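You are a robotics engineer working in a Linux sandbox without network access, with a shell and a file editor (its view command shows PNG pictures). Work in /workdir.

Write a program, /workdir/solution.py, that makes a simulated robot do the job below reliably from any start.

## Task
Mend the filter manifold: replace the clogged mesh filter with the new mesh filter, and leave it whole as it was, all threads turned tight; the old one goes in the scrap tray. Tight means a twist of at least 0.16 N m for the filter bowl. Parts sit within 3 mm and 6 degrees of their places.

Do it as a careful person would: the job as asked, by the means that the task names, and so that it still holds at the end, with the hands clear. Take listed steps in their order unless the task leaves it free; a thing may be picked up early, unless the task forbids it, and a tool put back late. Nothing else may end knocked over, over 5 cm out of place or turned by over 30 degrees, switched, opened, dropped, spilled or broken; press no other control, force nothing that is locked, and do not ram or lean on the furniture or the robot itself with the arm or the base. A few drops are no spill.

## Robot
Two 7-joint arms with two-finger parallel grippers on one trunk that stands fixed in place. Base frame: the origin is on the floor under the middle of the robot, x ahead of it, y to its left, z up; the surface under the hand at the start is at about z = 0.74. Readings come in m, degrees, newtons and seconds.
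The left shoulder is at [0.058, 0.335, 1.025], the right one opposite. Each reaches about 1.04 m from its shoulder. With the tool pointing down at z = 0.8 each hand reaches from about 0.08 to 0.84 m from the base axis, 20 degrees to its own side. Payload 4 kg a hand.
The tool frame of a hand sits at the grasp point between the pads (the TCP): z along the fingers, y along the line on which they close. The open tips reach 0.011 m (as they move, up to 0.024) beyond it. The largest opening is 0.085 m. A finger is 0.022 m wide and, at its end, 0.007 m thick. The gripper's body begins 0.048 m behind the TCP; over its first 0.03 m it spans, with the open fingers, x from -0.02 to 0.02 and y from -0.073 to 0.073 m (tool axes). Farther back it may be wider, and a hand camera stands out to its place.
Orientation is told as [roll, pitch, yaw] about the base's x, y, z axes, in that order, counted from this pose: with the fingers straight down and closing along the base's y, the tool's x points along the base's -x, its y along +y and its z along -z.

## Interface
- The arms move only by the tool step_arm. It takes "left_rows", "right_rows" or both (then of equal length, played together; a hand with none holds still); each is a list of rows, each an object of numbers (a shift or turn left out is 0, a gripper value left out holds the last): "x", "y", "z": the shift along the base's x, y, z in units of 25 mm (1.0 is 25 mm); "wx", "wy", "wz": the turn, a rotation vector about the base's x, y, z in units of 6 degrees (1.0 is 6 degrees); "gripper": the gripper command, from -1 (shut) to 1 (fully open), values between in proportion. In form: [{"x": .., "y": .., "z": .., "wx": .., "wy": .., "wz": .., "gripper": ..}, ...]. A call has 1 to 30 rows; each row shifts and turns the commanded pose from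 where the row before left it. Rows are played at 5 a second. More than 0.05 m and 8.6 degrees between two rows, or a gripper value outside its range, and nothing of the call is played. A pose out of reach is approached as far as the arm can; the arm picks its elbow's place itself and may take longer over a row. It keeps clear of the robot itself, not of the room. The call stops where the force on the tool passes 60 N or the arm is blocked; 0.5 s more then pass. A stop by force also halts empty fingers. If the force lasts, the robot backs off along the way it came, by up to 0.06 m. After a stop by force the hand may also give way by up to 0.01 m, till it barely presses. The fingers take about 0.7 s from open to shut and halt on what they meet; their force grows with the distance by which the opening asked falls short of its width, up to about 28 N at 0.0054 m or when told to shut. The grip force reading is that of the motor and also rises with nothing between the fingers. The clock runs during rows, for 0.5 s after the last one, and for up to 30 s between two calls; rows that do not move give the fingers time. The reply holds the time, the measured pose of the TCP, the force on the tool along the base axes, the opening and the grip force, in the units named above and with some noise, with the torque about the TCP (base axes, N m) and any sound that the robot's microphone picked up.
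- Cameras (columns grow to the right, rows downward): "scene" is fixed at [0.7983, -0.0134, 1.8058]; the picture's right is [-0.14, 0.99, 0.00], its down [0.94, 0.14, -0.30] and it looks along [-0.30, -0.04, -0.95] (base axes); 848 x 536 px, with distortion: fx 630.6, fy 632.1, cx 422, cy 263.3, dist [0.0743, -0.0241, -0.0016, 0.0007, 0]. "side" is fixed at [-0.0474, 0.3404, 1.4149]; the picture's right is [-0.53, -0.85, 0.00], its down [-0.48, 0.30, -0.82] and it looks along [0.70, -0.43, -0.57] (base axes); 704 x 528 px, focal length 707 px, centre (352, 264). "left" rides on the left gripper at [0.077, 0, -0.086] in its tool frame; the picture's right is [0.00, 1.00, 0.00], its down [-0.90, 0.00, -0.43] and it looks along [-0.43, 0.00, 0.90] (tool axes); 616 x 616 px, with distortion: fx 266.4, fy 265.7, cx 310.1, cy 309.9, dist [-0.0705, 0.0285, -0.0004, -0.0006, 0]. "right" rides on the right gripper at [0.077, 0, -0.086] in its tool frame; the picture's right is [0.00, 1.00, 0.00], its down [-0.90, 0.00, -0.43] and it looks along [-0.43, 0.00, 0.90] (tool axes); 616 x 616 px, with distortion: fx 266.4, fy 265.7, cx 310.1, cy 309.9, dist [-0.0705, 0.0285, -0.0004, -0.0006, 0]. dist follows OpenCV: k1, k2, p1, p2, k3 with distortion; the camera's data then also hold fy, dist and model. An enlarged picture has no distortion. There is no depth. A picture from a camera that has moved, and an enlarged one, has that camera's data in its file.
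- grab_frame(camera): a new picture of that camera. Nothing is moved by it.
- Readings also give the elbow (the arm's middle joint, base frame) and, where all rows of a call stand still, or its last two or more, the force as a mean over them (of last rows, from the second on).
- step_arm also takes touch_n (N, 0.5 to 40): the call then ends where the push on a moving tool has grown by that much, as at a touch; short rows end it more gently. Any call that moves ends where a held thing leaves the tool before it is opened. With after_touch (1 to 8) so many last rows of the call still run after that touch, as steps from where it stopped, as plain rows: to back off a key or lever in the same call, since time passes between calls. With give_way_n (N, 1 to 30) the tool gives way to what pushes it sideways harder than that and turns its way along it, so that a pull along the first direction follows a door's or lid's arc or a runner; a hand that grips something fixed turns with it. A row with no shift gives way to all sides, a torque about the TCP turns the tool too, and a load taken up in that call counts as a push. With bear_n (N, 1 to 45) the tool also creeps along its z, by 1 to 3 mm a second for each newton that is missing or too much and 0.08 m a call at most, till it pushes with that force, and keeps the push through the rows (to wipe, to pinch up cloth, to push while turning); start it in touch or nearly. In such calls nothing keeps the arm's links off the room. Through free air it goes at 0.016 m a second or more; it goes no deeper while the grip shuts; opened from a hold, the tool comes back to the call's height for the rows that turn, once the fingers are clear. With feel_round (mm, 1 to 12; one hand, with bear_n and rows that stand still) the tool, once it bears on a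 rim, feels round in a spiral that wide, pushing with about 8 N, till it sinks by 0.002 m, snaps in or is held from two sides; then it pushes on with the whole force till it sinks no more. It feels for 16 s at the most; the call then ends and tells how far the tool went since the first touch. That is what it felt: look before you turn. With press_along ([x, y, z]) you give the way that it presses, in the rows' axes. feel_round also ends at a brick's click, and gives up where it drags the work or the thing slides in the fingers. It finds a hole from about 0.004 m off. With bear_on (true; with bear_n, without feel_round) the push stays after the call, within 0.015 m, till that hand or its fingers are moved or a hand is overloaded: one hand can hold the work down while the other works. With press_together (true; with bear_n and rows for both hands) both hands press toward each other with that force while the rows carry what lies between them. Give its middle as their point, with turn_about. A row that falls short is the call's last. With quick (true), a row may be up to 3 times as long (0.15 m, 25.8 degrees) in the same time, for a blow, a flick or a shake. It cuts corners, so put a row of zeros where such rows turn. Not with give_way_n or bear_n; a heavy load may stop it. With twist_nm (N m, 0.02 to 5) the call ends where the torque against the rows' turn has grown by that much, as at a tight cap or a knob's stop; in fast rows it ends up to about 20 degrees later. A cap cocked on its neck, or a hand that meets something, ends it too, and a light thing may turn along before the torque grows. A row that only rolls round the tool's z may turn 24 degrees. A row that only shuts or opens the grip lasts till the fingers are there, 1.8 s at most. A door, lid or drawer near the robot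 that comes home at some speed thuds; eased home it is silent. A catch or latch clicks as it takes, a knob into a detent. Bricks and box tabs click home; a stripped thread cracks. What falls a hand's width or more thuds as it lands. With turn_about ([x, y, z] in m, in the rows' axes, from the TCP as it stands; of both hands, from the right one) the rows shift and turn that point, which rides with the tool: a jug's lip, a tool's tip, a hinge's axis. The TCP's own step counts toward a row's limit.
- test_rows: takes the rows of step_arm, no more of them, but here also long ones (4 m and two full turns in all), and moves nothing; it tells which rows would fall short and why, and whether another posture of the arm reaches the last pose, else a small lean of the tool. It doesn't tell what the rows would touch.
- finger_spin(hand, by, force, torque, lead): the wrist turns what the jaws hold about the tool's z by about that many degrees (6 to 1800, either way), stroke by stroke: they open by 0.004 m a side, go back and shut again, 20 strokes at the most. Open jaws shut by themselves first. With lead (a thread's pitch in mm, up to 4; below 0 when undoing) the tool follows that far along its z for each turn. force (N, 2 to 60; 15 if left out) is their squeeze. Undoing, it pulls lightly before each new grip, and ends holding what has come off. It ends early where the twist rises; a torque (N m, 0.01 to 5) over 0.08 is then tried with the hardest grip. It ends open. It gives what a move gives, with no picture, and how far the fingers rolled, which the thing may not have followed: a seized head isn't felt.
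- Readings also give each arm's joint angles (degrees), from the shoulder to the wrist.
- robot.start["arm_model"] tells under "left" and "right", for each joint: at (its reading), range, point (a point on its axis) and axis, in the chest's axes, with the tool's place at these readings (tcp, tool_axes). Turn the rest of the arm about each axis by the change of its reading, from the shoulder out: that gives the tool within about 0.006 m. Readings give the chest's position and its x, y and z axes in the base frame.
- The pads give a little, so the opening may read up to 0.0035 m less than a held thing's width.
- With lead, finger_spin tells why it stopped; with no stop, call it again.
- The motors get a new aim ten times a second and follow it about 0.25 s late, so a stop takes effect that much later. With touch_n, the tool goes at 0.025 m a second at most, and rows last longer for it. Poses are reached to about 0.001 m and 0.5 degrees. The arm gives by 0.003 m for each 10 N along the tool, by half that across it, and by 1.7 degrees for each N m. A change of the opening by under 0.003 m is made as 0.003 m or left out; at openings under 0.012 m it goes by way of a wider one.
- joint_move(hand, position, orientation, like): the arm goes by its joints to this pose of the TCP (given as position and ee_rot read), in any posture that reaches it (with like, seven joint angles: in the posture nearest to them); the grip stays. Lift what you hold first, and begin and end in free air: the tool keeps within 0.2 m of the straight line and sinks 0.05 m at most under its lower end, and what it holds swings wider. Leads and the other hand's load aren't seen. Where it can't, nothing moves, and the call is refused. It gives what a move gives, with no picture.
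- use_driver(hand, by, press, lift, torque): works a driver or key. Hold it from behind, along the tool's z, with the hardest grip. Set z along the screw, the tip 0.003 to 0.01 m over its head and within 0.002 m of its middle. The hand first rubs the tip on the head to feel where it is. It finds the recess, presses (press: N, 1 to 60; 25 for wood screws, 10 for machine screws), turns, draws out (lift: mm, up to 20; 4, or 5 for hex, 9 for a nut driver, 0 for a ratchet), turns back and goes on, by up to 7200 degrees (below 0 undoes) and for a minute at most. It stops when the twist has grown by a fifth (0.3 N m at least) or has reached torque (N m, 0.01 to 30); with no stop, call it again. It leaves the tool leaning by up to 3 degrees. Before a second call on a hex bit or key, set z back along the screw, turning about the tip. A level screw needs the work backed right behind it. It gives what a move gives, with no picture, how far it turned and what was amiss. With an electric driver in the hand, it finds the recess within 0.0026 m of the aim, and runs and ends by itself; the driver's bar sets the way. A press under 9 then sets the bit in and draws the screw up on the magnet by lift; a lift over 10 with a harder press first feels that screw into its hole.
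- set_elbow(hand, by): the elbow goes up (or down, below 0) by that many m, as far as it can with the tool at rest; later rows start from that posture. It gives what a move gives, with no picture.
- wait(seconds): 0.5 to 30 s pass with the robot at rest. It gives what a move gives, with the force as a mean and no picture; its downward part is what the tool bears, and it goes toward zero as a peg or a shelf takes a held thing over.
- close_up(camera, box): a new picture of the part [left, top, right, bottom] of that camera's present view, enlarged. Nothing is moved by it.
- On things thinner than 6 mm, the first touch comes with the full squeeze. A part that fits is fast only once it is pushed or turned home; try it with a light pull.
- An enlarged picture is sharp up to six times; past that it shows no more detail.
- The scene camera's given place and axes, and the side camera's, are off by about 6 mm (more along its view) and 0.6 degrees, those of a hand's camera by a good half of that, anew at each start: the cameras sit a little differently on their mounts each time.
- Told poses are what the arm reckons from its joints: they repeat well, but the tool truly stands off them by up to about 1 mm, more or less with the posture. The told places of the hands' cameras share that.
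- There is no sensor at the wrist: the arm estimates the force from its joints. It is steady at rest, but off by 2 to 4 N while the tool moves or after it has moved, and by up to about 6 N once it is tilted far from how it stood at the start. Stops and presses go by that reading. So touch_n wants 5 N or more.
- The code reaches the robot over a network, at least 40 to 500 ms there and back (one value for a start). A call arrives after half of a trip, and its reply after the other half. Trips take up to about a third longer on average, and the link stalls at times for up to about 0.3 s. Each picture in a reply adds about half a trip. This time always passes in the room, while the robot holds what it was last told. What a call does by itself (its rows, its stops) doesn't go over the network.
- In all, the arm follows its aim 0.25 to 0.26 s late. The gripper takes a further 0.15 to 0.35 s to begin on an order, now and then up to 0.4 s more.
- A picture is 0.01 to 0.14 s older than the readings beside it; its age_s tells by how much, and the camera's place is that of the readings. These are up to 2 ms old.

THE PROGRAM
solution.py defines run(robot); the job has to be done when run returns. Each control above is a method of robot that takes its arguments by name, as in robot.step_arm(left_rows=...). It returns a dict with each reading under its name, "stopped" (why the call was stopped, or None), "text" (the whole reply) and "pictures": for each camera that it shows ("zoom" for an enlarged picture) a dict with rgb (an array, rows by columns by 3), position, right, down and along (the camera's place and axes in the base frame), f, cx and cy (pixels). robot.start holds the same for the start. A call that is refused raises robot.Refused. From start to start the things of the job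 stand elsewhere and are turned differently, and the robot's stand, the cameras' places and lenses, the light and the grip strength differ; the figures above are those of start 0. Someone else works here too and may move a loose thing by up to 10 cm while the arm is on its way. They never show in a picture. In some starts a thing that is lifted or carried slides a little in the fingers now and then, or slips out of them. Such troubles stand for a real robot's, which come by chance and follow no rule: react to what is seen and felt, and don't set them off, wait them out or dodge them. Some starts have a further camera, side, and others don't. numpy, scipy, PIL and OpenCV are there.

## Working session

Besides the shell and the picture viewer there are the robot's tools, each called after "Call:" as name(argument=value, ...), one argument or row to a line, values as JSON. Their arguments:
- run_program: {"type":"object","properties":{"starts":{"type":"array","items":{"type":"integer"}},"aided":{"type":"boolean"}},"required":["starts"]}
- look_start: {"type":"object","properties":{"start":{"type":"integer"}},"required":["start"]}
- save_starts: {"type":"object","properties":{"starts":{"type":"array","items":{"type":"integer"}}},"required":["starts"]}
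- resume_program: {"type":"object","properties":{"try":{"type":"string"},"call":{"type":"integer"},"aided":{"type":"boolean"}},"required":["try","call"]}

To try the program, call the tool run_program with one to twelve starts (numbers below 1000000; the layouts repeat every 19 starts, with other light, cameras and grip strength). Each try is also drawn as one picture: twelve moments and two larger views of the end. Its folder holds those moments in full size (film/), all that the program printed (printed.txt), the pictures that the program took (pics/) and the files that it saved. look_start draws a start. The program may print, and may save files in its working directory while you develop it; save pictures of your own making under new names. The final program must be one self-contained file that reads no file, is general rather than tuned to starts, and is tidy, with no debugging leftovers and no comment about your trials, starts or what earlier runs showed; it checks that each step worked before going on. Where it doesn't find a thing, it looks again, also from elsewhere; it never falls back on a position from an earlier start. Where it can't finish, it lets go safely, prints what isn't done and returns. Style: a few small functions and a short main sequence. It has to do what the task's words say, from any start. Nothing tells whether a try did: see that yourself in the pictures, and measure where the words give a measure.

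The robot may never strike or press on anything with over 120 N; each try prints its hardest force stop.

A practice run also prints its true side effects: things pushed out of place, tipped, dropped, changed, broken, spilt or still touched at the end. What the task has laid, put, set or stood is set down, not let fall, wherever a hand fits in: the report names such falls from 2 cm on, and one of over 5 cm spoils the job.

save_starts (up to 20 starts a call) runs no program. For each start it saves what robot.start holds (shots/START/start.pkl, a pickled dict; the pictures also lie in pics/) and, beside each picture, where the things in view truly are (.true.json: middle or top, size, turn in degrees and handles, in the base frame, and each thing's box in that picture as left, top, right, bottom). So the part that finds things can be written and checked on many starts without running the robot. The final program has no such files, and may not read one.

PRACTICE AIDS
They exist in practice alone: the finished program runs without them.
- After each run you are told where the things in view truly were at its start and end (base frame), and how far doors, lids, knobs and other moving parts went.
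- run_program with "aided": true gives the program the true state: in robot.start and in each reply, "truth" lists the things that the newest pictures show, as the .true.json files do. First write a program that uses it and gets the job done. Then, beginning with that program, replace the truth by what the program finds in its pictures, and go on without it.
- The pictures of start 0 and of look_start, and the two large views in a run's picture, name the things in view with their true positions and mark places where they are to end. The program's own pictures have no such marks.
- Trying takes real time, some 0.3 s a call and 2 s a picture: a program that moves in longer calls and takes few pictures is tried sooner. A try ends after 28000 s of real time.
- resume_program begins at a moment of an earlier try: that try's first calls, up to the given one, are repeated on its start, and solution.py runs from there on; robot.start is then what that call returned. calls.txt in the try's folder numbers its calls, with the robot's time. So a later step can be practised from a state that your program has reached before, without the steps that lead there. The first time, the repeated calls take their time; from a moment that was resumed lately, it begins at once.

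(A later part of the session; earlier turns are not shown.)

View /workdir/v/all_scene.png

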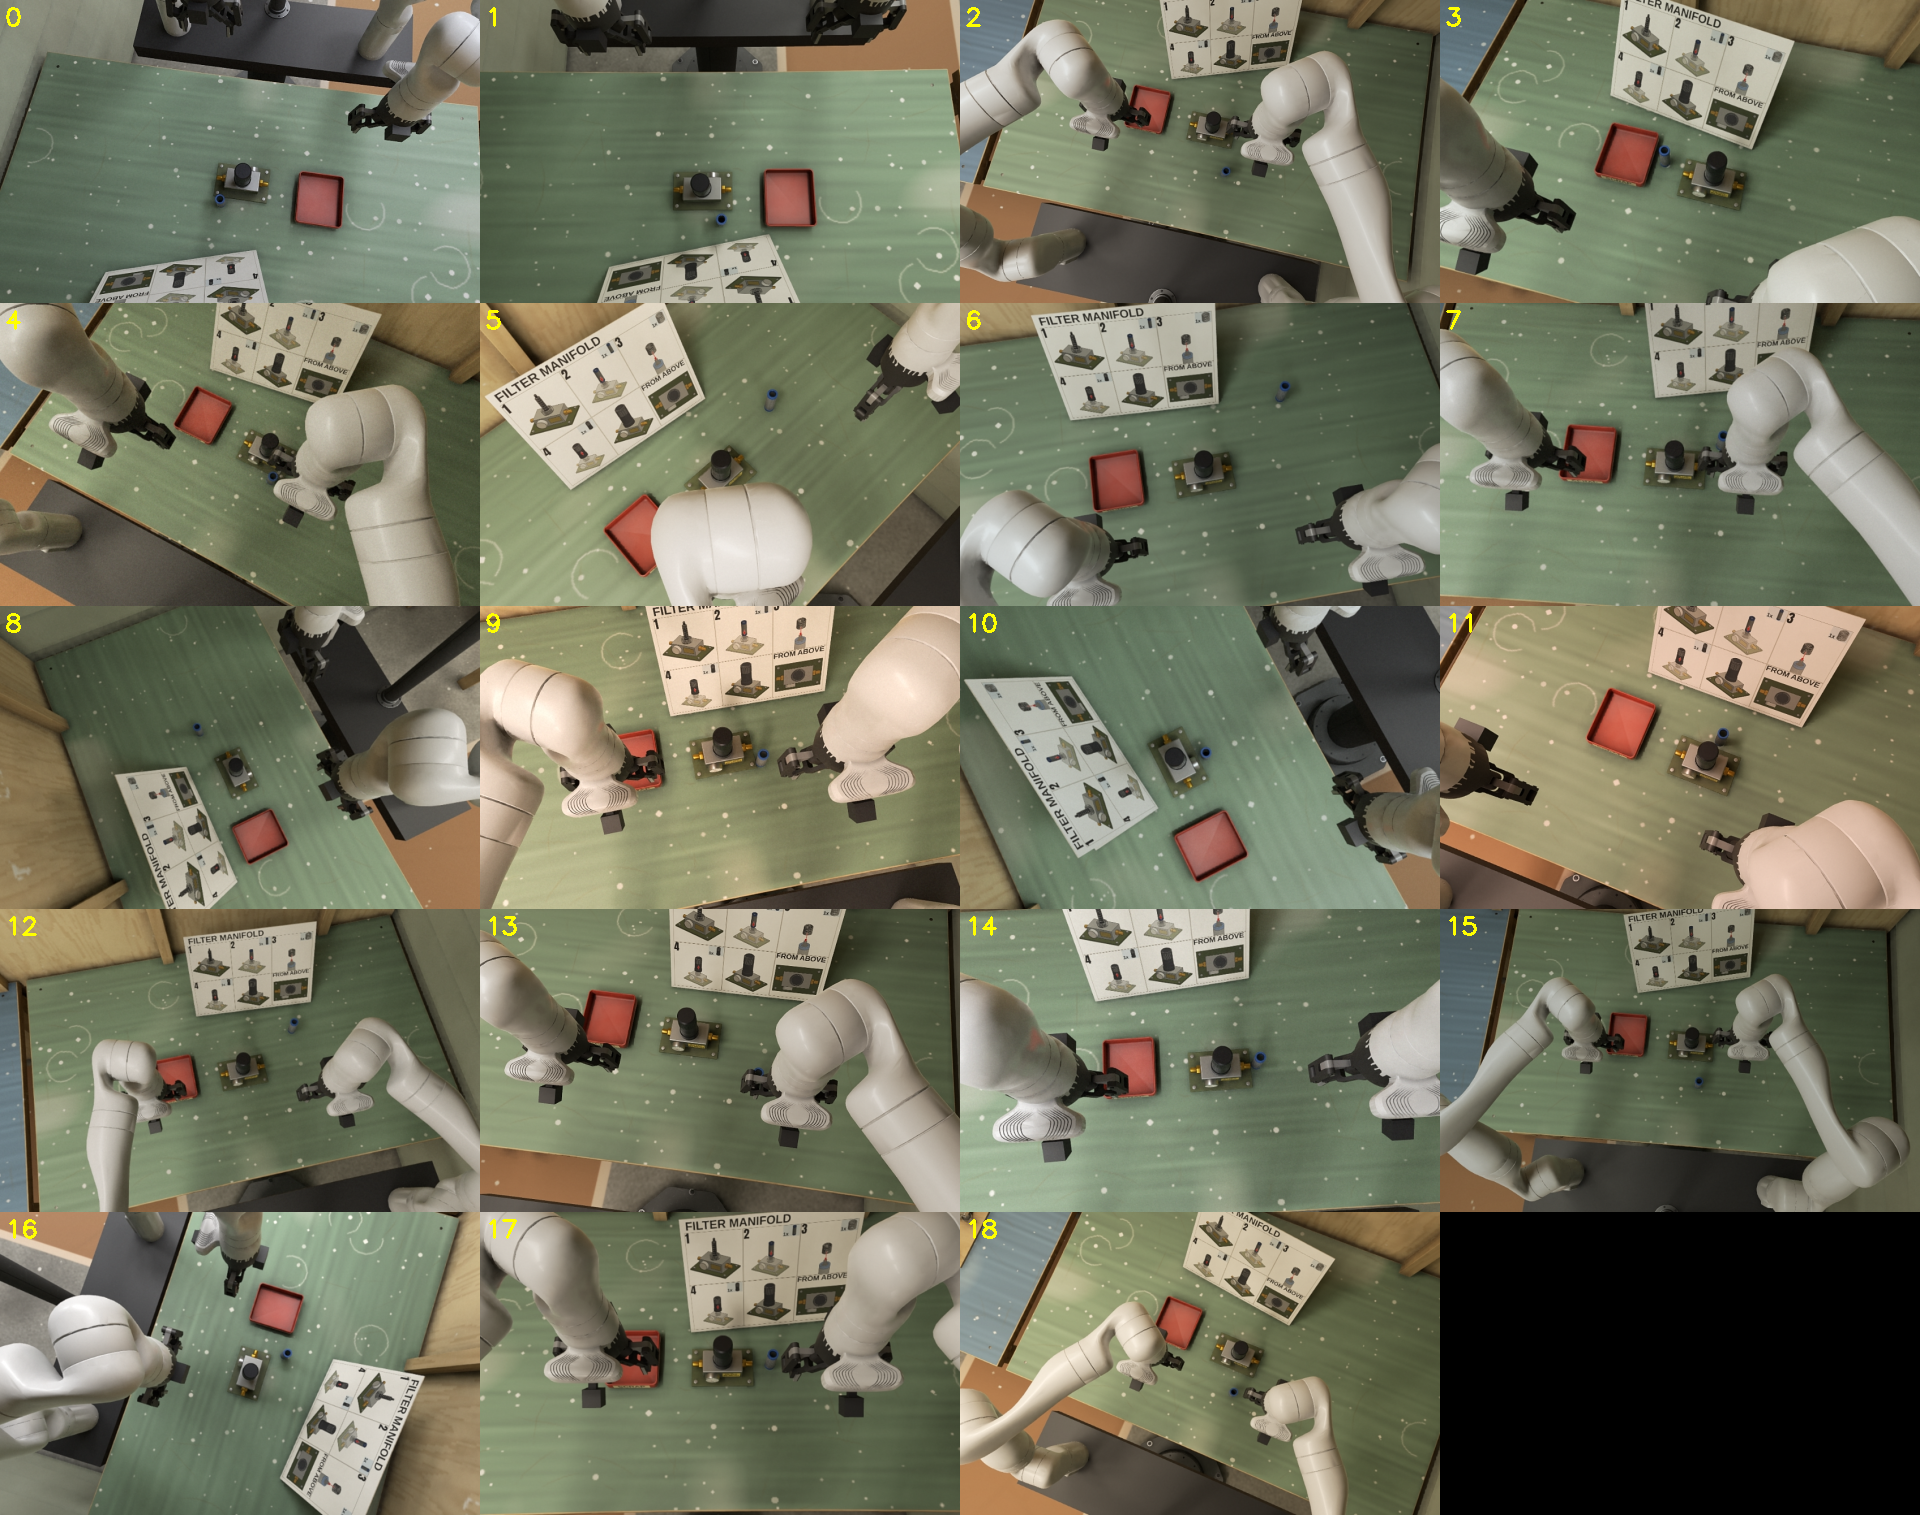

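View /workdir/v/all_side.png

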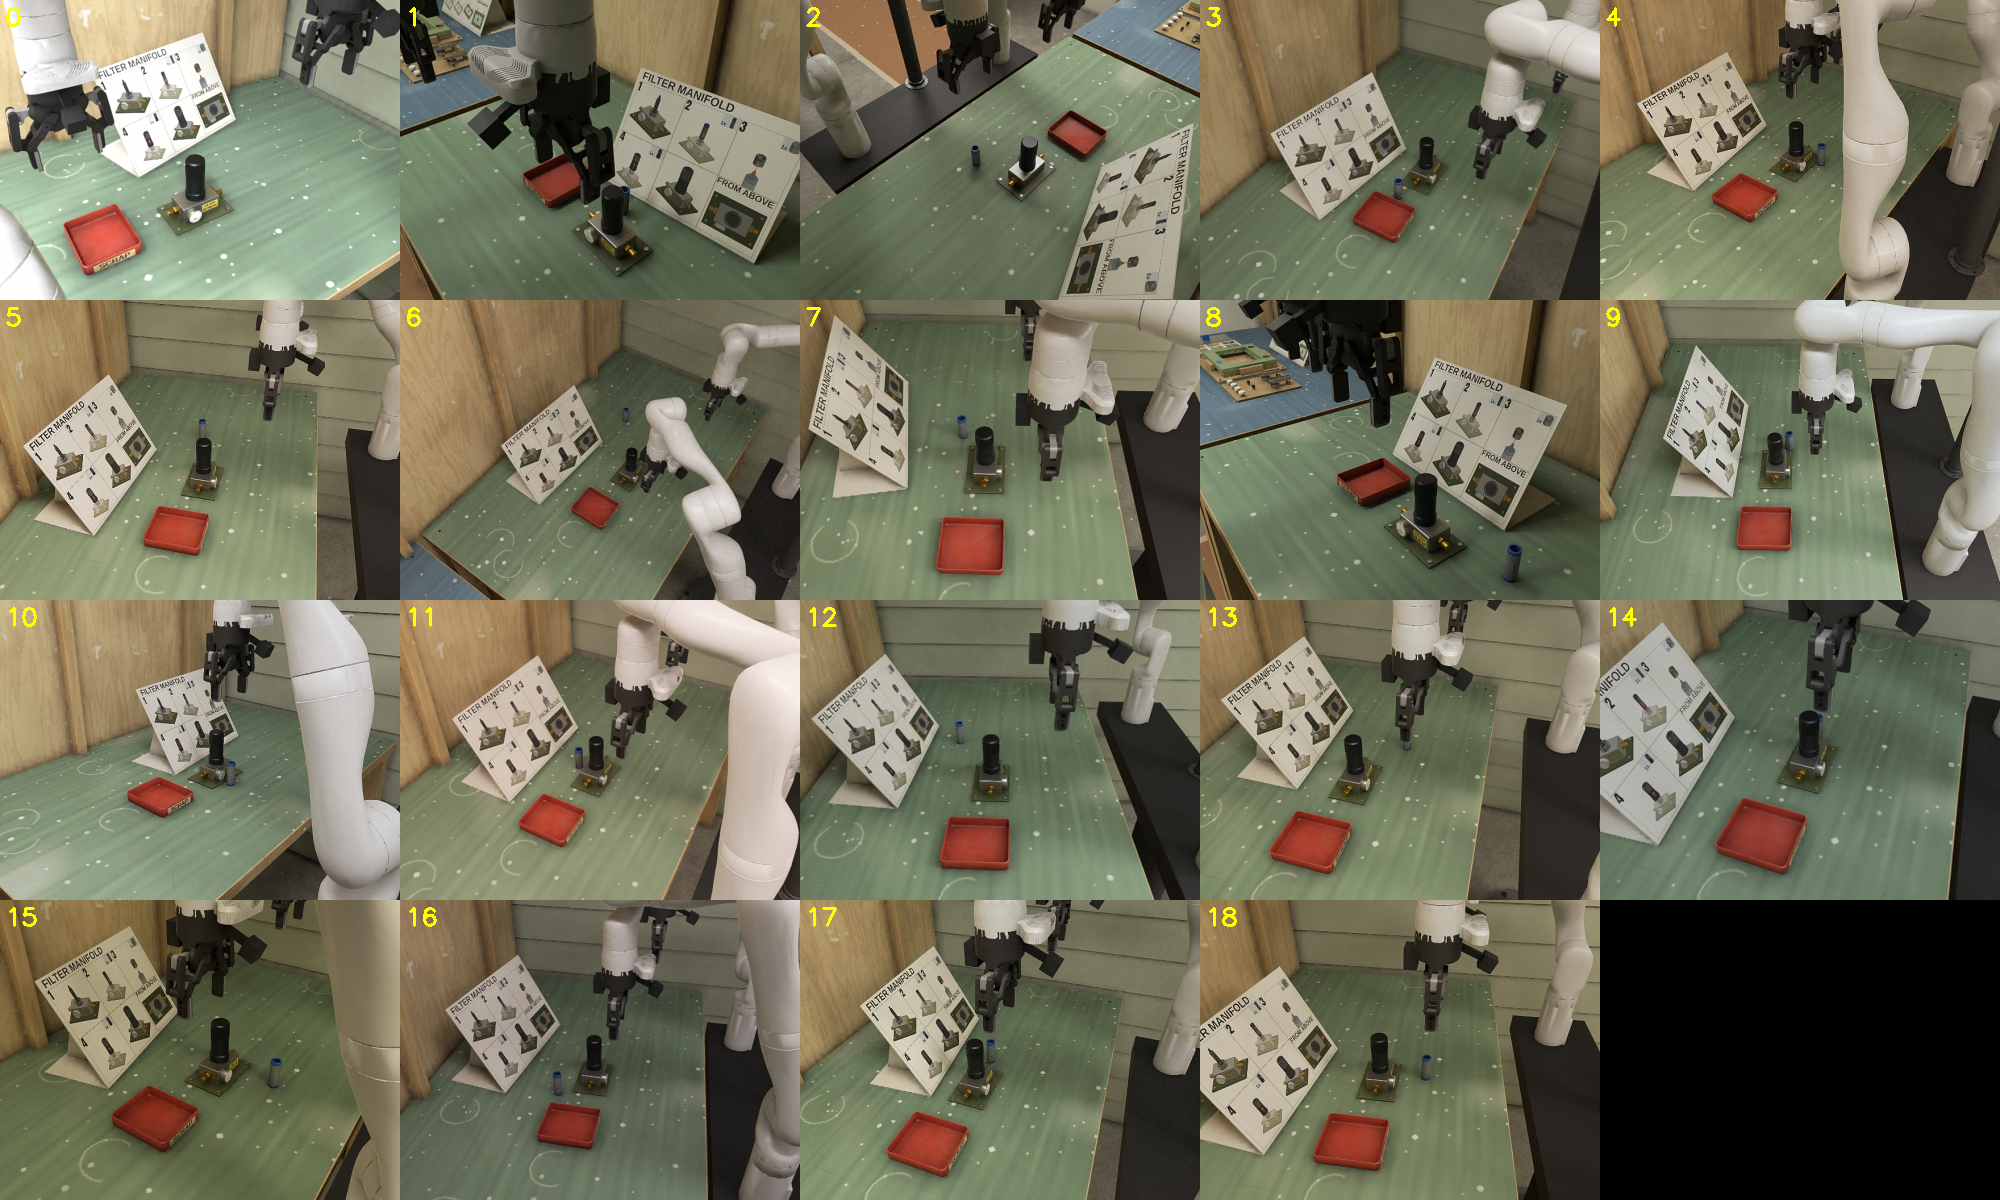

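```bash
cd /workdir; cat > solution.py <<'E'
import numpy as np, cv2
def run(robot):
    for i,(cam,box) in enumerate([('side',[380,110,704,460]),('side',[400,130,560,290]),('side',[530,170,700,330]),('side',[360,220,520,380]),('side',[470,270,680,460]),('side',[320,280,480,480])]):
        r=robot.close_up(camera=cam,box=box)
        print({k:(v if k!='rgb' else v.shape) for k,v in r['pictures']['zoom'].items()})
        print(r['text'])
E
```

```text
(no output)
```

Call:
run_program(
  starts=[1],
  aided=true,
)

```text
start 1: the program ran to its end; ended at 2 s after 6 calls; force stops 0; side effects: none; picture: runs/002_start1/film.png
truly, at the start (base frame, m): new mesh filter middle [0.704, 0.015, 0.778], turned 133.0 degrees; filter bowl middle [0.625, -0.035, 0.841], turned -90.0 degrees; scrap tray top [0.645, 0.195, 0.743], turned -90.0 degrees
truly, at the end (base frame, m): new mesh filter middle [0.704, 0.015, 0.778], turned 133.0 degrees; filter bowl middle [0.625, -0.035, 0.841], turned -90.0 degrees; scrap tray top [0.645, 0.195, 0.743], turned -90.0 degrees
{'position': array([ 0.2274, -0.4845,  1.4749]), 'right': array([ 0.7715, -0.6363,  0.    ]), 'down': array([-0.396 , -0.4801, -0.7828]), 'along': array([ 0.498 ,  0.6039, -0.6223]), 'f': 1094.2, 'cx': 173.0, 'cy': 232.3, 'age_s': 0.04, 'rgb': (528, 704, 3)}
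1.51 times; it has an f, cx and cy of its own
{'position': array([ 0.2274, -0.4845,  1.4749]), 'right': array([ 0.7715, -0.6363,  0.    ]), 'down': array([-0.396 , -0.4801, -0.7828]), 'along': array([ 0.498 ,  0.6039, -0.6223]), 'f': 2393.6, 'cx': -70.4, 'cy': 442.2, 'age_s': 0.026, 'rgb': (528, 704, 3)}
3.30 times; it has an f, cx and cy of its own
{'position': array([ 0.2274, -0.4845,  1.4749]), 'right': array([ 0.7715, -0.6363,  0.    ]), 'down': array([-0.396 , -0.4801, -0.7828]), 'along': array([ 0.498 ,  0.6039, -0.6223]), 'f': 2393.6, 'cx': -457.6, 'cy': 310.2, 'age_s': 0.035, 'rgb': (528, 704, 3)}
3.30 times; it has an f, cx and cy of its own
{'position': array([ 0.2274, -0.4845,  1.4749]), 'right': array([ 0.7715, -0.6363,  0.    ]), 'down': array([-0.396 , -0.4801, -0.7828]), 'along': array([ 0.498 ,  0.6039, -0.6223]), 'f': 2393.6, 'cx': 61.6, 'cy': 145.2, 'age_s': 0.048, 'rgb': (528, 704, 3)}
3.30 times; it has an f, cx and cy of its own
{'position': array([ 0.2274, -0.4845,  1.4749]), 'right': array([ 0.7715, -0.6363,  0.    ]), 'down': array([-0.396 , -0.4801, -0.7828]), 'along': array([ 0.498 ,  0.6039, -0.6223]), 'f': 2015.7, 'cx': -267.7, 'cy': -16.7, 'age_s': 0.04, 'rgb': (528, 704, 3)}
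2.78 times; it has an f, cx and cy of its own
{'position': array([ 0.2274, -0.4845,  1.4749]), 'right': array([ 0.7715, -0.6363,  0.    ]), 'down': array([-0.396 , -0.4801, -0.7828]), 'along': array([ 0.498 ,  0.6039, -0.6223]), 'f': 1914.9, 'cx': 225.3, 'cy': -42.2, 'age_s': 0.04, 'rgb': (528, 704, 3)}
2.64 times; it has an f, cx and cy of its own
```

```bash
cd /workdir; find runs | head -50; cat runs/002_start1/calls.txt; python3 -c "
import cv2,glob,numpy as np
f=sorted(glob.glob('runs/002_start1/pics/*zoom*.png'))
ims=[cv2.imread(x) for x in f]
cv2.imwrite('v/t.png',np.vstack([np.hstack(ims[:3]),np.hstack(ims[3:6])]))"
```

```text
runs
runs/002_start1
runs/002_start1/film
runs/002_start1/film/01_0s.png
runs/002_start1/film/03_0s.png
runs/002_start1/film/07_2s.png
runs/002_start1/film/06_2s.png
runs/002_start1/film/09_2s.png
runs/002_start1/film/02_0s.png
runs/002_start1/film/00_0s.png
runs/002_start1/film/04_0s.png
runs/002_start1/film/05_0s.png
runs/002_start1/film/10_2s.png
runs/002_start1/film/11_2s.png
runs/002_start1/film/08_2s.png
runs/002_start1/calls.txt
runs/002_start1/solution.py
runs/002_start1/printed.txt
runs/002_start1/pics
runs/002_start1/pics/004_zoom.png
runs/002_start1/pics/000_scene.png
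runs/002_start1/pics/003_zoom.json
runs/002_start1/pics/005_zoom.png
runs/002_start1/pics/000_left.json
runs/002_start1/pics/000_left.png
runs/002_start1/pics/002_zoom.json
runs/002_start1/pics/000_scene.json
runs/002_start1/pics/000_right.png
runs/002_start1/pics/001_zoom.png
runs/002_start1/pics/001_zoom.json
runs/002_start1/pics/006_zoom.json
runs/002_start1/pics/006_zoom.png
runs/002_start1/pics/004_zoom.json
runs/002_start1/pics/000_side.json
runs/002_start1/pics/003_zoom.png
runs/002_start1/pics/002_zoom.png
runs/002_start1/pics/005_zoom.json
runs/002_start1/pics/000_right.json
runs/002_start1/pics/000_side.png
runs/002_start1/film.png
1 0.2 s close_up
2 0.5 s close_up
3 0.8 s close_up
4 1.1 s close_up
5 1.5 s close_up
6 1.8 s close_up
```

View /workdir/v/t.png

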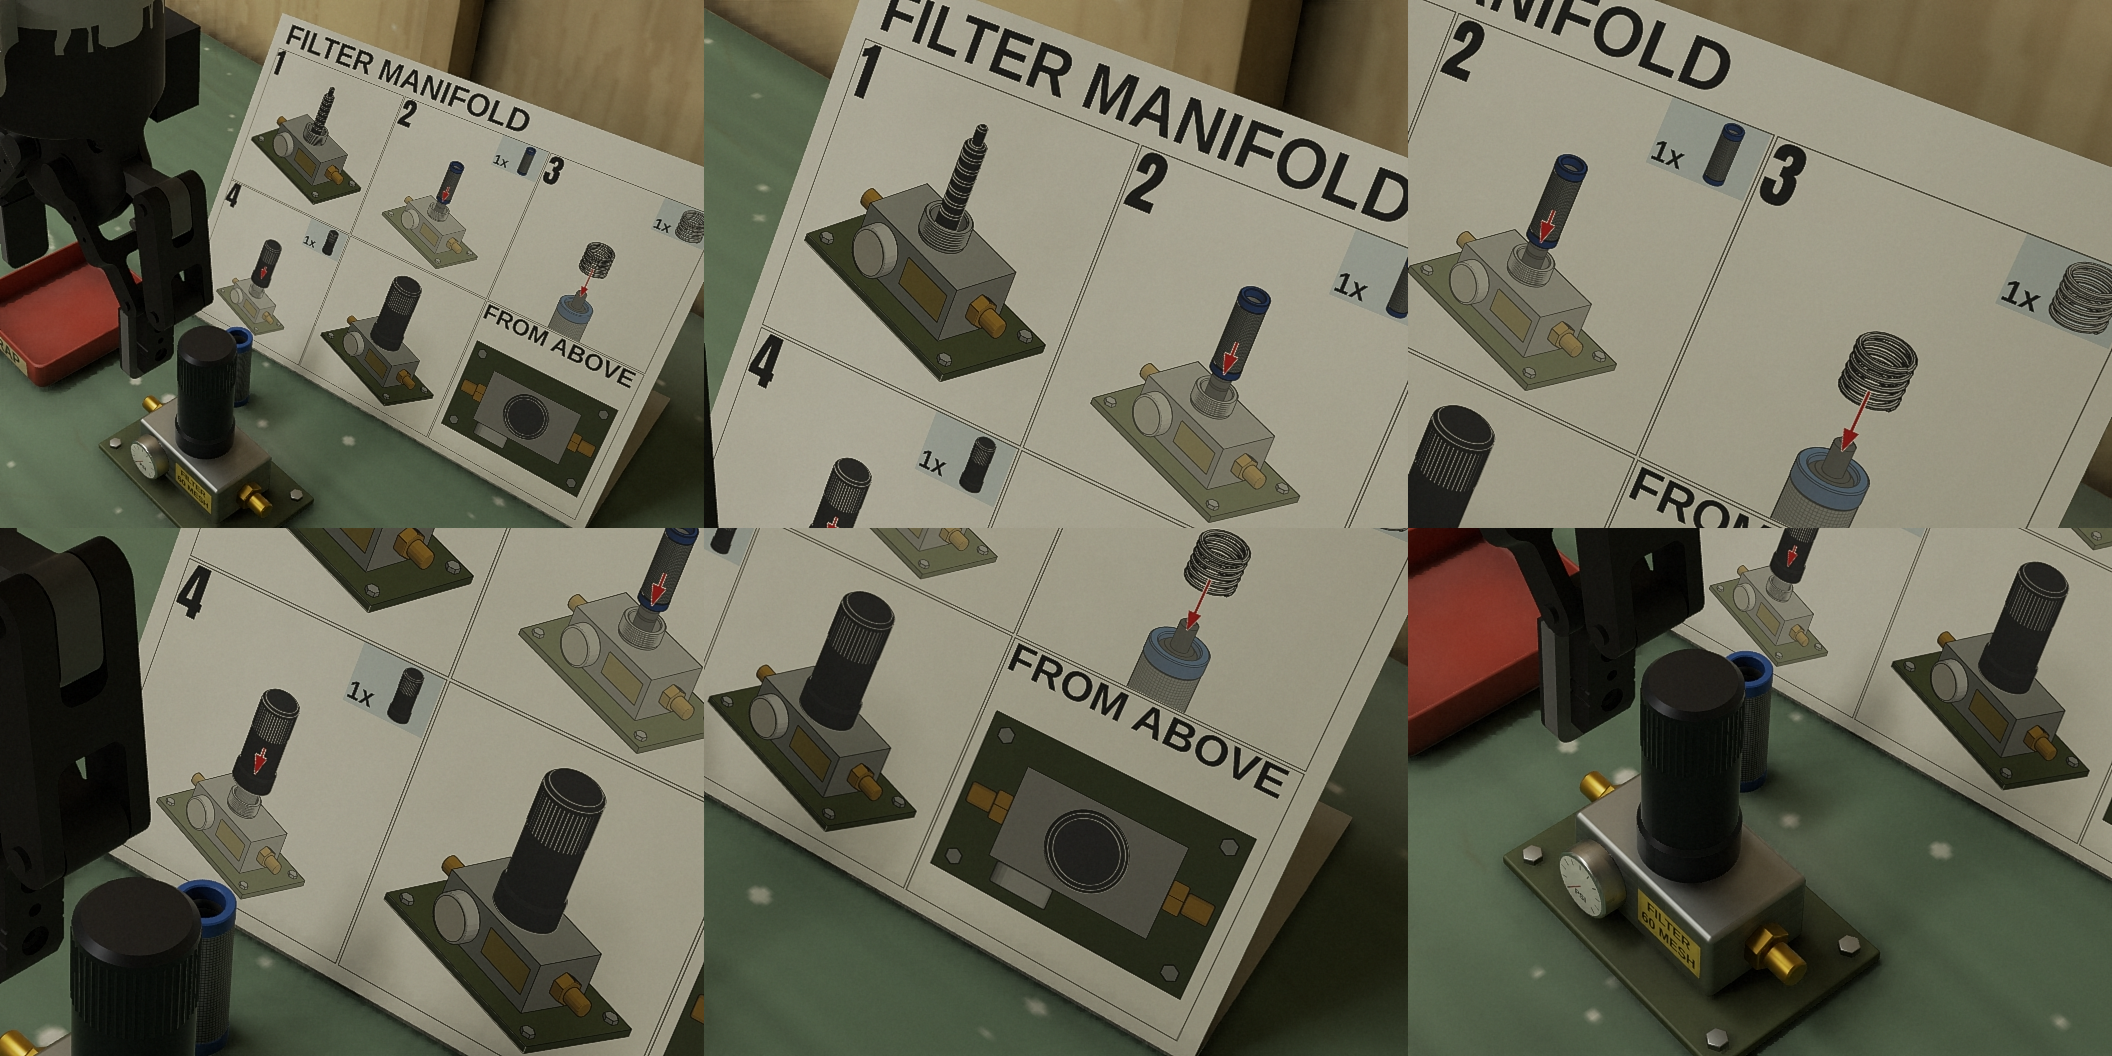

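```bash
mkdir -p /workdir/dev; cd /workdir; cat > dev/base.py <<'E'
import numpy as np, cv2
from scipy.spatial.transform import Rotation as Rot
R0=np.diag([-1.,1,-1])
class Arm:
    def __init__(s,robot,side):
        s.r=robot; s.side=side; s.last=robot.start
    def take(s,r):
        s.last=r; return r
    @property
    def pos(s): return np.array(s.last[s.side+'_position'])
    @property
    def rot(s): return Rot.from_euler('xyz',s.last[s.side+'_ee_rot'],degrees=True)
    def show(s,tag=''):
        r=s.last;h=s.side
        print(tag,h,'t',r['clock'],'p',r[h+'_position'],'r',r[h+'_ee_rot'],'F',r[h+'_contact_force'],'T',r[h+'_torque'],'gap',r[h+'_finger_gap'],r[h+'_finger_force'],'j',r[h+'_joint angles'],'stop',r['stopped'],'pics',list(r.get('pictures',{})))
    def rows(s,rows,**k):
        return s.take(s.r.step_arm(**{s.side+'_rows':rows},**k))
    def shift(s,d,w=(0,0,0),step=0.03,turn=8,grip=None,**k):
        d=np.array(d,float);w=np.array(w,float)
        n=int(max(1,np.ceil(np.linalg.norm(d)/step),np.ceil(np.linalg.norm(w)/turn)))
        row=dict(zip(('x','y','z','wx','wy','wz'),map(float,np.r_[d/n/.025,w/n/6])))
        if grip is not None: row['gripper']=grip
        while n>0:
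            r=s.rows([row]*min(n,30),**k); n-=30
            if r['stopped']: break
        return r
    def go(s,p,yaw=None,rot=None,**k):
        w=(0,0,0)
        if yaw is not None: rot=(0,0,yaw)
        if rot is not None: w=(Rot.from_euler('xyz',rot,degrees=True)*s.rot.inv()).as_rotvec(degrees=True)
        return s.shift(np.array(p)-s.pos,w,**k)
    def grip(s,g):
        return s.rows([{'gripper':g}])
def thing(r,name,key='centre'):
    for t in r['truth']:
        if t['name']==name and key in t: return t
def extra(r):
    ks=[k for k in r if k not in('text','pictures','truth')]
    return '\n'.join(l for l in r['text'].split('\n') if not any(l.startswith(k+':') for k in ks))
E
cat > dev/e1.py <<'E'
def run(robot):
    print(robot.start['truth'])
    R=Arm(robot,'right'); L=Arm(robot,'left')
    b=np.array(thing(robot.start,'filter bowl')['centre'])
    L.go([0.42,0.33,1.1]); L.show()
    print(L.last['text'])
    R.go([b[0],b[1],0.97],0); R.show()
    robot.grab_frame(camera='right')
    R.go([b[0],b[1],0.872],0,step=0.015); R.show()
    robot.grab_frame(camera='right')
    R.grip(-1); R.show()
    robot.grab_frame(camera='right')
    for i in range(3):
        r=R.take(robot.finger_spin(hand='right',by=-720,force=30,lead=-2)); R.show('spin'); print(extra(r))
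        robot.grab_frame(camera='side')
        print(robot.grab_frame(camera='right')['truth'])
        if R.last['right_finger_gap']<0.046: break
E
cat dev/base.py dev/e1.py > solution.py
```

```text
(no output)
```

Call:
run_program(
  starts=[8],
  aided=true,
)

```text
start 8: the program ran to its end; ended at 228 s after 16 calls; force stops 0; side effects: none; picture: runs/003_start8/film.png
truly, at the start (base frame, m): new mesh filter middle [0.634, -0.174, 0.778], turned 2.0 degrees; filter bowl middle [0.575, 0.015, 0.841], turned -90.0 degrees; scrap tray top [0.595, 0.245, 0.743], turned -90.0 degrees; scrap tray middle [0.595, 0.245, 0.755], turned -90.0 degrees
truly, at the end (base frame, m): new mesh filter middle [0.634, -0.174, 0.778], turned 2.0 degrees; filter bowl middle [0.575, 0.015, 0.849], turned 119.0 degrees; scrap tray top [0.595, 0.245, 0.743], turned -90.0 degrees; scrap tray middle [0.595, 0.245, 0.755], turned -90.0 degrees; leaflet middle [0.822, 0.133, 0.873], turned -90.0 degrees
 r [0.6, -0.1, 30.5] F [0.9, 0.1, -0.8] T [-0.16, 0.08, -0.04] gap 0.0677 0.0 j [20.7, 54.1, -30.9, 58.8, 25.2, 72.9, 162.6] stop None pics []

[{'name': 'new mesh filter', 'centre': [0.634, -0.174, 0.778], 'size': [0.026, 0.026, 0.076], 'yaw': 2.0, 'tilt': 0, 'foot_top_z': [0.74, 0.816]}, {'name': 'filter bowl', 'centre': [0.575, 0.015, 0.844], 'size': [0.049, 0.049, 0.106], 'yaw': 120.0, 'tilt': 0, 'foot_top_z': [0.791, 0.897]}, {'name': 'scrap tray', 'top': [0.595, 0.245, 0.743], 'size': [0.114, 0.134], 'yaw': -90.0}, {'name': 'scrap tray', 'centre': [0.595, 0.245, 0.755], 'size': [0.13, 0.15, 0.03], 'yaw': -90.0, 'tilt': 0, 'foot_top_z': [0.74, 0.77]}, {'name': 'leaflet', 'centre': [0.822, 0.133, 0.873], 'size': [0.42, 0.193, 0.265],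 'yaw': -90.0, 'tilt': 0, 'foot_top_z': [0.74, 1.005]}]
spin right t 150.4 p [0.5742, 0.0154, 0.8814] r [-0.3, 0.2, 30.6] F [0.9, -0.5, -0.1] T [0.06, -0.03, -0.13] gap 0.0677 0.1 j [18.8, 55.6, -38.2, 57.8, 32.1, 75.9, 159.0] stop None pics []

[{'name': 'new mesh filter', 'centre': [0.634, -0.174, 0.778], 'size': [0.026, 0.026, 0.076], 'yaw': 2.0, 'tilt': 0, 'foot_top_z': [0.74, 0.816]}, {'name': 'filter bowl', 'centre': [0.575, 0.015, 0.848], 'size': [0.049, 0.049, 0.106], 'yaw': 120.0, 'tilt': 0, 'foot_top_z': [0.795, 0.901]}, {'name': 'scrap tray', 'top': [0.595, 0.245, 0.743], 'size': [0.114, 0.134], 'yaw': -90.0}, {'name': 'scrap tray', 'centre': [0.595, 0.245, 0.755], 'size': [0.13, 0.15, 0.03], 'yaw': -90.0, 'tilt': 0, 'foot_top_z': [0.74, 0.77]}, {'name': 'leaflet', 'centre': [0.822, 0.133, 0.873], 'size': [0.42, 0.193, 0.265], 'yaw': -90.0, 'tilt': 0, 'foot_top_z': [0.74, 1.005]}]
spin right t 227.1 p [0.5744, 0.0163, 0.8854] r [-0.4, 0.2, 30.6] F [0.5, -0.9, -0.2] T [0.15, -0.02, 0.06] gap 0.0677 0.0 j [18.3, 56.0, -40.2, 57.2, 33.6, 77.0, 158.3] stop None pics []

[{'name': 'new mesh filter', 'centre': [0.634, -0.174, 0.778], 'size': [0.026, 0.026, 0.076], 'yaw': 2.0, 'tilt': 0, 'foot_top_z': [0.74, 0.816]}, {'name': 'filter bowl', 'centre': [0.575, 0.015, 0.849], 'size': [0.049, 0.049, 0.106], 'yaw': 119.0, 'tilt': 0, 'foot_top_z': [0.796, 0.902]}, {'name': 'scrap tray', 'top': [0.595, 0.245, 0.743], 'size': [0.114, 0.134], 'yaw': -90.0}, {'name': 'scrap tray', 'centre': [0.595, 0.245, 0.755], 'size': [0.13, 0.15, 0.03], 'yaw': -90.0, 'tilt': 0, 'foot_top_z': [0.74, 0.77]}, {'name': 'leaflet', 'centre': [0.822, 0.133, 0.873], 'size': [0.42, 0.193, 0.265], 'yaw': -90.0, 'tilt': 0, 'foot_top_z': [0.74, 1.005]}]
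```

```bash
cd /workdir; cut -c1-400 runs/003_start8/printed.txt; cat runs/003_start8/calls.txt; ls runs/003_start8/pics
```

```text
[{'name': 'new mesh filter', 'centre': [0.634, -0.174, 0.778], 'size': [0.026, 0.026, 0.076], 'yaw': 2.0, 'tilt': 0, 'foot_top_z': [0.74, 0.816]}, {'name': 'filter bowl', 'centre': [0.575, 0.015, 0.841], 'size': [0.049, 0.049, 0.106], 'yaw': -90.0, 'tilt': 0, 'foot_top_z': [0.788, 0.894]}, {'name': 'scrap tray', 'top': [0.595, 0.245, 0.743], 'size': [0.114, 0.134], 'yaw': -90.0}, {'name': 'scrap t
 left t 2.0 p [0.4195, 0.3304, 1.0999] r [0.1, 0.0, -0.1] F [0.0, -0.4, -1.7] T [0.24, 0.06, 0.03] gap 0.0852 0.0 j [-30.8, 8.8, -36.2, 88.8, 5.3, 84.1, 174.5] stop None pics []
clock: 2.0
left_position: [0.4195, 0.3304, 1.0999]
left_ee_rot: [0.1, 0.0, -0.1]
left_contact_force: [0.0, -0.4, -1.7]
left_torque: [0.24, 0.06, 0.03]
left_finger_gap: 0.0852
left_finger_force: 0.0
left_joint angles: [-30.8, 8.8, -36.2, 88.8, 5.3, 84.1, 174.5]
left_elbow: [0.1089, 0.3671, 1.4412]
right_position: [0.3618, -0.1011, 1.1496]
right_ee_rot: [0.0, 0.0, 0.1]
right_contact_force: [-0.4, 0.8, -0.1]
right_torque: [-0.11, -0.07, 0.03]
right_finger_gap: 0.0852
right_finger_force: 0.0
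right_joint angles: [34.4, 9.0, -3.1, 77.6, 0.5, 93.4, 142.7]
right_elbow: [0.1169, -0.297, 1.4401]
left joints allow a turn about the tool's z of: [0.0, -350.0]
chest position: [-0.0, 0.0001, 1.0247]
chest axes: [[1.0, 0.0001, 0.0], [-0.0001, 1.0, 0.0], [0.0, 0.0, 1.0]]
 right t 4.9 p [0.5758, 0.0155, 0.9703] r [0.0, 0.2, 0.1] F [1.9, -0.1, 0.9] T [-0.04, 0.1, 0.12] gap 0.0852 0.1 j [33.1, 47.3, -1.4, 48.3, 0.9, 84.6, 146.0] stop None pics []
 right t 7.5 p [0.5743, 0.0144, 0.872] r [0.1, 0.1, 0.1] F [1.3, 0.0, 0.4] T [-0.04, -0.02, 0.01] gap 0.0852 0.0 j [32.6, 50.6, -2.5, 60.0, 2.0, 69.4, 145.3] stop None pics []
 right t 10.2 p [0.5743, 0.0155, 0.8724] r [0.1, -0.1, 0.1] F [0.9, 2.2, -0.6] T [0.05, -0.02, -0.07] gap 0.0449 30.3 j [32.7, 50.6, -2.5, 60.0, 2.0, 69.4, 145.2] stop None pics []
spin right t 75.6 p [0.575, 0.0155, 0.8764] r [0.6, -0.1, 30.5] F [0.9, 0.1, -0.8] T [-0.16, 0.08, -0.04] gap 0.0677 0.0 j [20.7, 54.1, -30.9, 58.8, 25.2, 72.9, 162.6] stop None pics []

[{'name': 'new mesh filter', 'centre': [0.634, -0.174, 0.778], 'size': [0.026, 0.026, 0.076], 'yaw': 2.0, 'tilt': 0, 'foot_top_z': [0.74, 0.816]}, {'name': 'filter bowl', 'centre': [0.575, 0.015, 0.844], 'size': [0.049, 0.049, 0.106], 'yaw': 120.0, 'tilt': 0, 'foot_top_z': [0.791, 0.897]}, {'name': 'scrap tray', 'top': [0.595, 0.245, 0.743], 'size': [0.114, 0.134], 'yaw': -90.0}, {'name': 'scrap t
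spin right t 150.4 p [0.5742, 0.0154, 0.8814] r [-0.3, 0.2, 30.6] F [0.9, -0.5, -0.1] T [0.06, -0.03, -0.13] gap 0.0677 0.1 j [18.8, 55.6, -38.2, 57.8, 32.1, 75.9, 159.0] stop None pics []

[{'name': 'new mesh filter', 'centre': [0.634, -0.174, 0.778], 'size': [0.026, 0.026, 0.076], 'yaw': 2.0, 'tilt': 0, 'foot_top_z': [0.74, 0.816]}, {'name': 'filter bowl', 'centre': [0.575, 0.015, 0.848], 'size': [0.049, 0.049, 0.106], 'yaw': 120.0, 'tilt': 0, 'foot_top_z': [0.795, 0.901]}, {'name': 'scrap tray', 'top': [0.595, 0.245, 0.743], 'size': [0.114, 0.134], 'yaw': -90.0}, {'name': 'scrap t
spin right t 227.1 p [0.5744, 0.0163, 0.8854] r [-0.4, 0.2, 30.6] F [0.5, -0.9, -0.2] T [0.15, -0.02, 0.06] gap 0.0677 0.0 j [18.3, 56.0, -40.2, 57.2, 33.6, 77.0, 158.3] stop None pics []

[{'name': 'new mesh filter', 'centre': [0.634, -0.174, 0.778], 'size': [0.026, 0.026, 0.076], 'yaw': 2.0, 'tilt': 0, 'foot_top_z': [0.74, 0.816]}, {'name': 'filter bowl', 'centre': [0.575, 0.015, 0.849], 'size': [0.049, 0.049, 0.106], 'yaw': 119.0, 'tilt': 0, 'foot_top_z': [0.796, 0.902]}, {'name': 'scrap tray', 'top': [0.595, 0.245, 0.743], 'size': [0.114, 0.134], 'yaw': -90.0}, {'name': 'scrap t
1 2.0 s step_arm
2 4.9 s step_arm
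3 5.2 s grab_frame
4 7.5 s step_arm
5 7.8 s grab_frame
6 10.2 s step_arm
7 10.4 s grab_frame
8 75.6 s finger_spin
9 75.9 s grab_frame
10 76.3 s grab_frame
11 150.4 s finger_spin
12 150.7 s grab_frame
13 151.1 s grab_frame
14 227.1 s finger_spin
15 227.3 s grab_frame
16 227.8 s grab_frame
000_left.json
000_left.png
000_right.json
000_right.png
000_scene.json
000_scene.png
000_side.json
000_side.png
003_right.json
003_right.png
006_right.json
006_right.png
008_right.json
008_right.png
012_side.json
012_side.png
013_right.json
013_right.png
016_side.json
016_side.png
017_right.json
017_right.png
020_side.json
020_side.png
021_right.json
021_right.png
```

View /workdir/runs/003_start8/film.png

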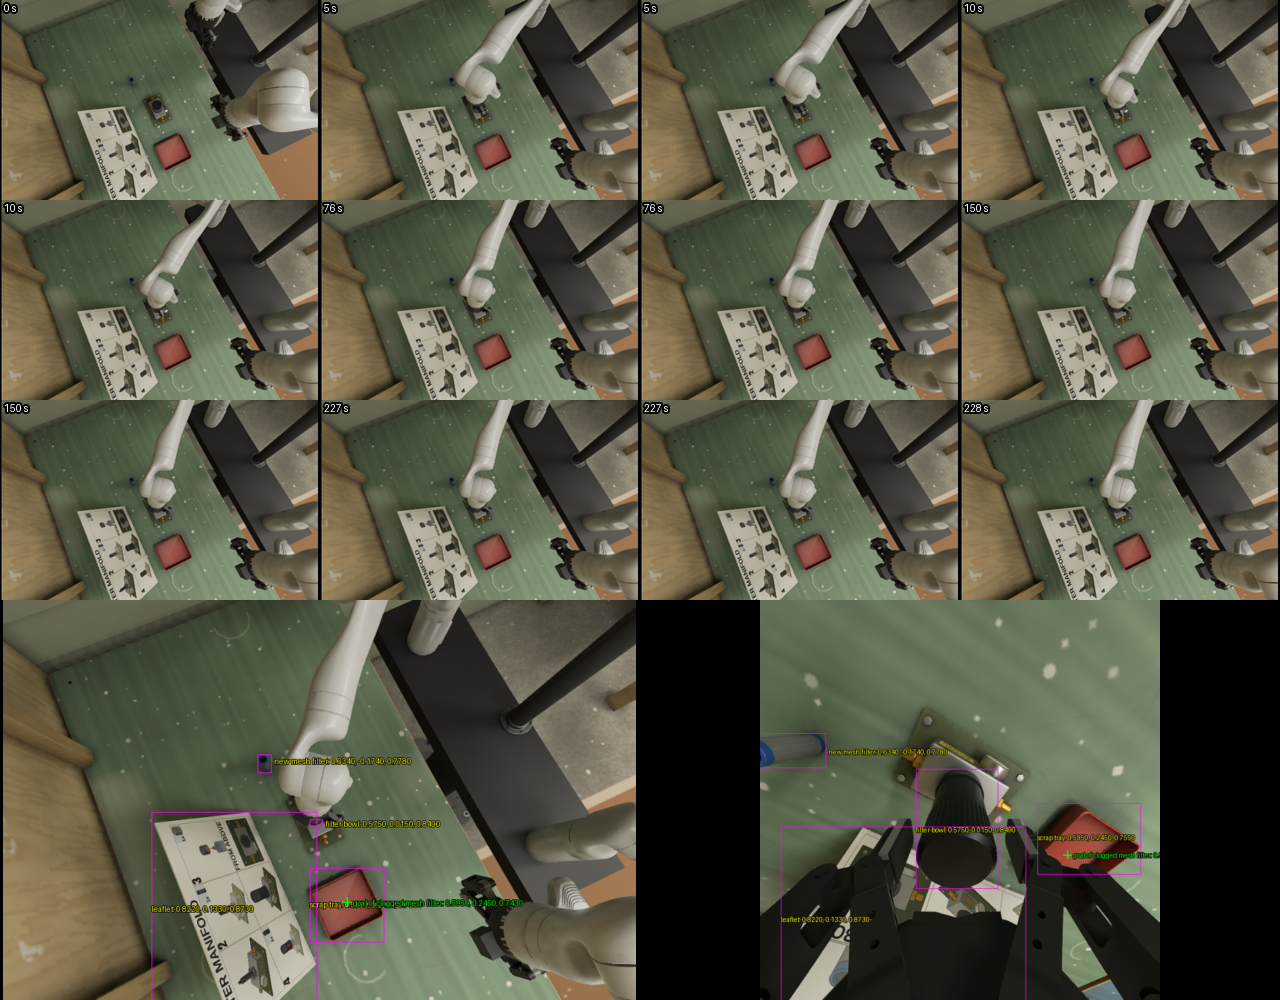

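```bash
cd /workdir; cat > dev/e1.py <<'E'
def zoom(robot,cam,pic,p,half):
    v=np.array(p)-pic['position']; z=v@pic['along']
    u=pic['cx']+pic['f']*(v@pic['right'])/z; w=pic['cy']+pic['f']*(v@pic['down'])/z
    return robot.close_up(camera=cam,box=[int(u-half),int(w-half),int(u+half),int(w+half)])
def run(robot):
    R=Arm(robot,'right'); L=Arm(robot,'left')
    R.take(robot.wait(seconds=0.5)); L.last=R.last
    b=np.array([0.575,0.015,0.88])
    r=R.take(robot.finger_spin(hand='right',by=-120,force=30,lead=-2)); R.show('spin'); print(r['text'])
    R.grip(-1); R.show()
    for i in range(4):
        R.shift([0,0,0.003]); R.show('up')
    R.shift([0,0,0.12],step=0.005); R.show('up')
    print(R.take(robot.wait(seconds=1))['text'])
    r=robot.grab_frame(camera='side'); print(r['truth'])
    zoom(robot,'side',r['pictures']['side'],[0.575,0.015,0.85],90)
    zoom(robot,'side',r['pictures']['side'],[0.575,0.015,0.87],44)
    r=robot.grab_frame(camera='right'); print(r['truth'])
    zoom(robot,'right',r['pictures']['right'],[0.575,0.015,0.85],60)
E
cat dev/base.py dev/e1.py > solution.py
```

```text
(no output)
```

Call:
resume_program(
  try="003_start8",
  call=16,
  aided=true,
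)

```text
start 8: the program ran to its end; ended at 265 s after 14 calls; force stops 0; side effects: mf bowl is still touched; picture: runs/004_start8/film.png
truly, at the start (base frame, m): new mesh filter middle [0.634, -0.174, 0.778], turned 2.0 degrees; filter bowl middle [0.575, 0.015, 0.841], turned -90.0 degrees; scrap tray top [0.595, 0.245, 0.743], turned -90.0 degrees; scrap tray middle [0.595, 0.245, 0.755], turned -90.0 degrees
truly, at the end (base frame, m): new mesh filter middle [0.634, -0.174, 0.778], turned 2.0 degrees; filter spring middle [0.575, 0.015, 0.874], turned -90.0 degrees; filter bowl middle [0.574, 0.015, 0.981], turned -121.0 degrees; clogged mesh filter middle [0.575, 0.015, 0.826], turned -90.0 degrees; scrap tray top [0.595, 0.245, 0.743], turned -90.0 degrees; leaflet middle [0.822, 0.133, 0.873], turned -90.0 degrees; scrap tray middle [0.595, 0.245, 0.755], turned -90.0 degrees
]
left_finger_gap: 0.0852
left_finger_force: 0.0
left_joint angles: [-30.7, 8.8, -36.1, 88.8, 5.3, 84.1, 174.5]
left_elbow: [0.1091, 0.367, 1.441]
right_position: [0.5741, 0.0161, 1.0197]
right_ee_rot: [-0.5, 0.1, 30.5]
right_contact_force: [0.1, 0.5, -3.4]
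right_mean force: [0.18, 0.5, -3.41]
right_torque: [-0.02, -0.05, 0.04]
right_finger_gap: 0.0449
right_finger_force: 31.0
right_joint angles: [22.3, 51.3, -40.8, 39.3, 31.3, 96.6, 163.7]
right_elbow: [0.3641, -0.213, 1.2908]
chest position: [-0.0, 0.0001, 1.0247]
chest axes: [[1.0, 0.0, 0.0], [0.0, 1.0, 0.0], [0.0, 0.0, 1.0]]
[{'name': 'new mesh filter', 'centre': [0.634, -0.174, 0.778], 'size': [0.026, 0.026, 0.076], 'yaw': 2.0, 'tilt': 0, 'foot_top_z': [0.74, 0.816]}, {'name': 'filter spring', 'centre': [0.575, 0.015, 0.874], 'size': [0.022, 0.022, 0.02], 'yaw': -90.0, 'tilt': 0, 'foot_top_z': [0.864, 0.884]}, {'name': 'filter bowl', 'centre': [0.574, 0.015, 0.981], 'size': [0.049, 0.049, 0.106], 'yaw': -121.0, 'tilt': 0, 'foot_top_z': [0.928, 1.034]}, {'name': 'clogged mesh filter', 'centre': [0.575, 0.015, 0.826], 'size': [0.026, 0.026, 0.076], 'yaw': -90.0, 'tilt': 0, 'foot_top_z': [0.788, 0.864]}, {'name': 'scrap tray', 'top': [0.595, 0.245, 0.743], 'size': [0.114, 0.134], 'yaw': -90.0}, {'name': 'leaflet', 'centre': [0.822, 0.133, 0.873], 'size': [0.42, 0.193, 0.265], 'yaw': -90.0, 'tilt': 0, 'foot_top_z': [0.74, 1.005]}, {'name': 'scrap tray', 'centre': [0.595, 0.245, 0.755], 'size': [0.13, 0.15, 0.03], 'yaw': -90.0, 'tilt': 0, 'foot_top_z': [0.74, 0.77]}]
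[{'name': 'new mesh filter', 'centre': [0.634, -0.174, 0.778], 'size': [0.026, 0.026, 0.076], 'yaw': 2.0, 'tilt': 0, 'foot_top_z': [0.74, 0.816]}, {'name': 'filter spring', 'centre': [0.575, 0.015, 0.874], 'size': [0.022, 0.022, 0.02], 'yaw': -90.0, 'tilt': 0, 'foot_top_z': [0.864, 0.884]}, {'name': 'filter bowl', 'centre': [0.574, 0.015, 0.981], 'size': [0.049, 0.049, 0.106], 'yaw': -121.0, 'tilt': 0, 'foot_top_z': [0.928, 1.034]}, {'name': 'clogged mesh filter', 'centre': [0.575, 0.015, 0.826], 'size': [0.026, 0.026, 0.076], 'yaw': -90.0, 'tilt': 0, 'foot_top_z': [0.788, 0.864]}, {'name': 'scrap tray', 'top': [0.595, 0.245, 0.743], 'size': [0.114, 0.134], 'yaw': -90.0}, {'name': 'leaflet', 'centre': [0.822, 0.133, 0.873], 'size': [0.42, 0.193, 0.265], 'yaw': -90.0, 'tilt': 0, 'foot_top_z': [0.74, 1.005]}, {'name': 'scrap tray', 'centre': [0.595, 0.245, 0.755], 'size': [0.13, 0.15, 0.03], 'yaw': -90.0, 'tilt': 0, 'foot_top_z': [0.74, 0.77]}]
```

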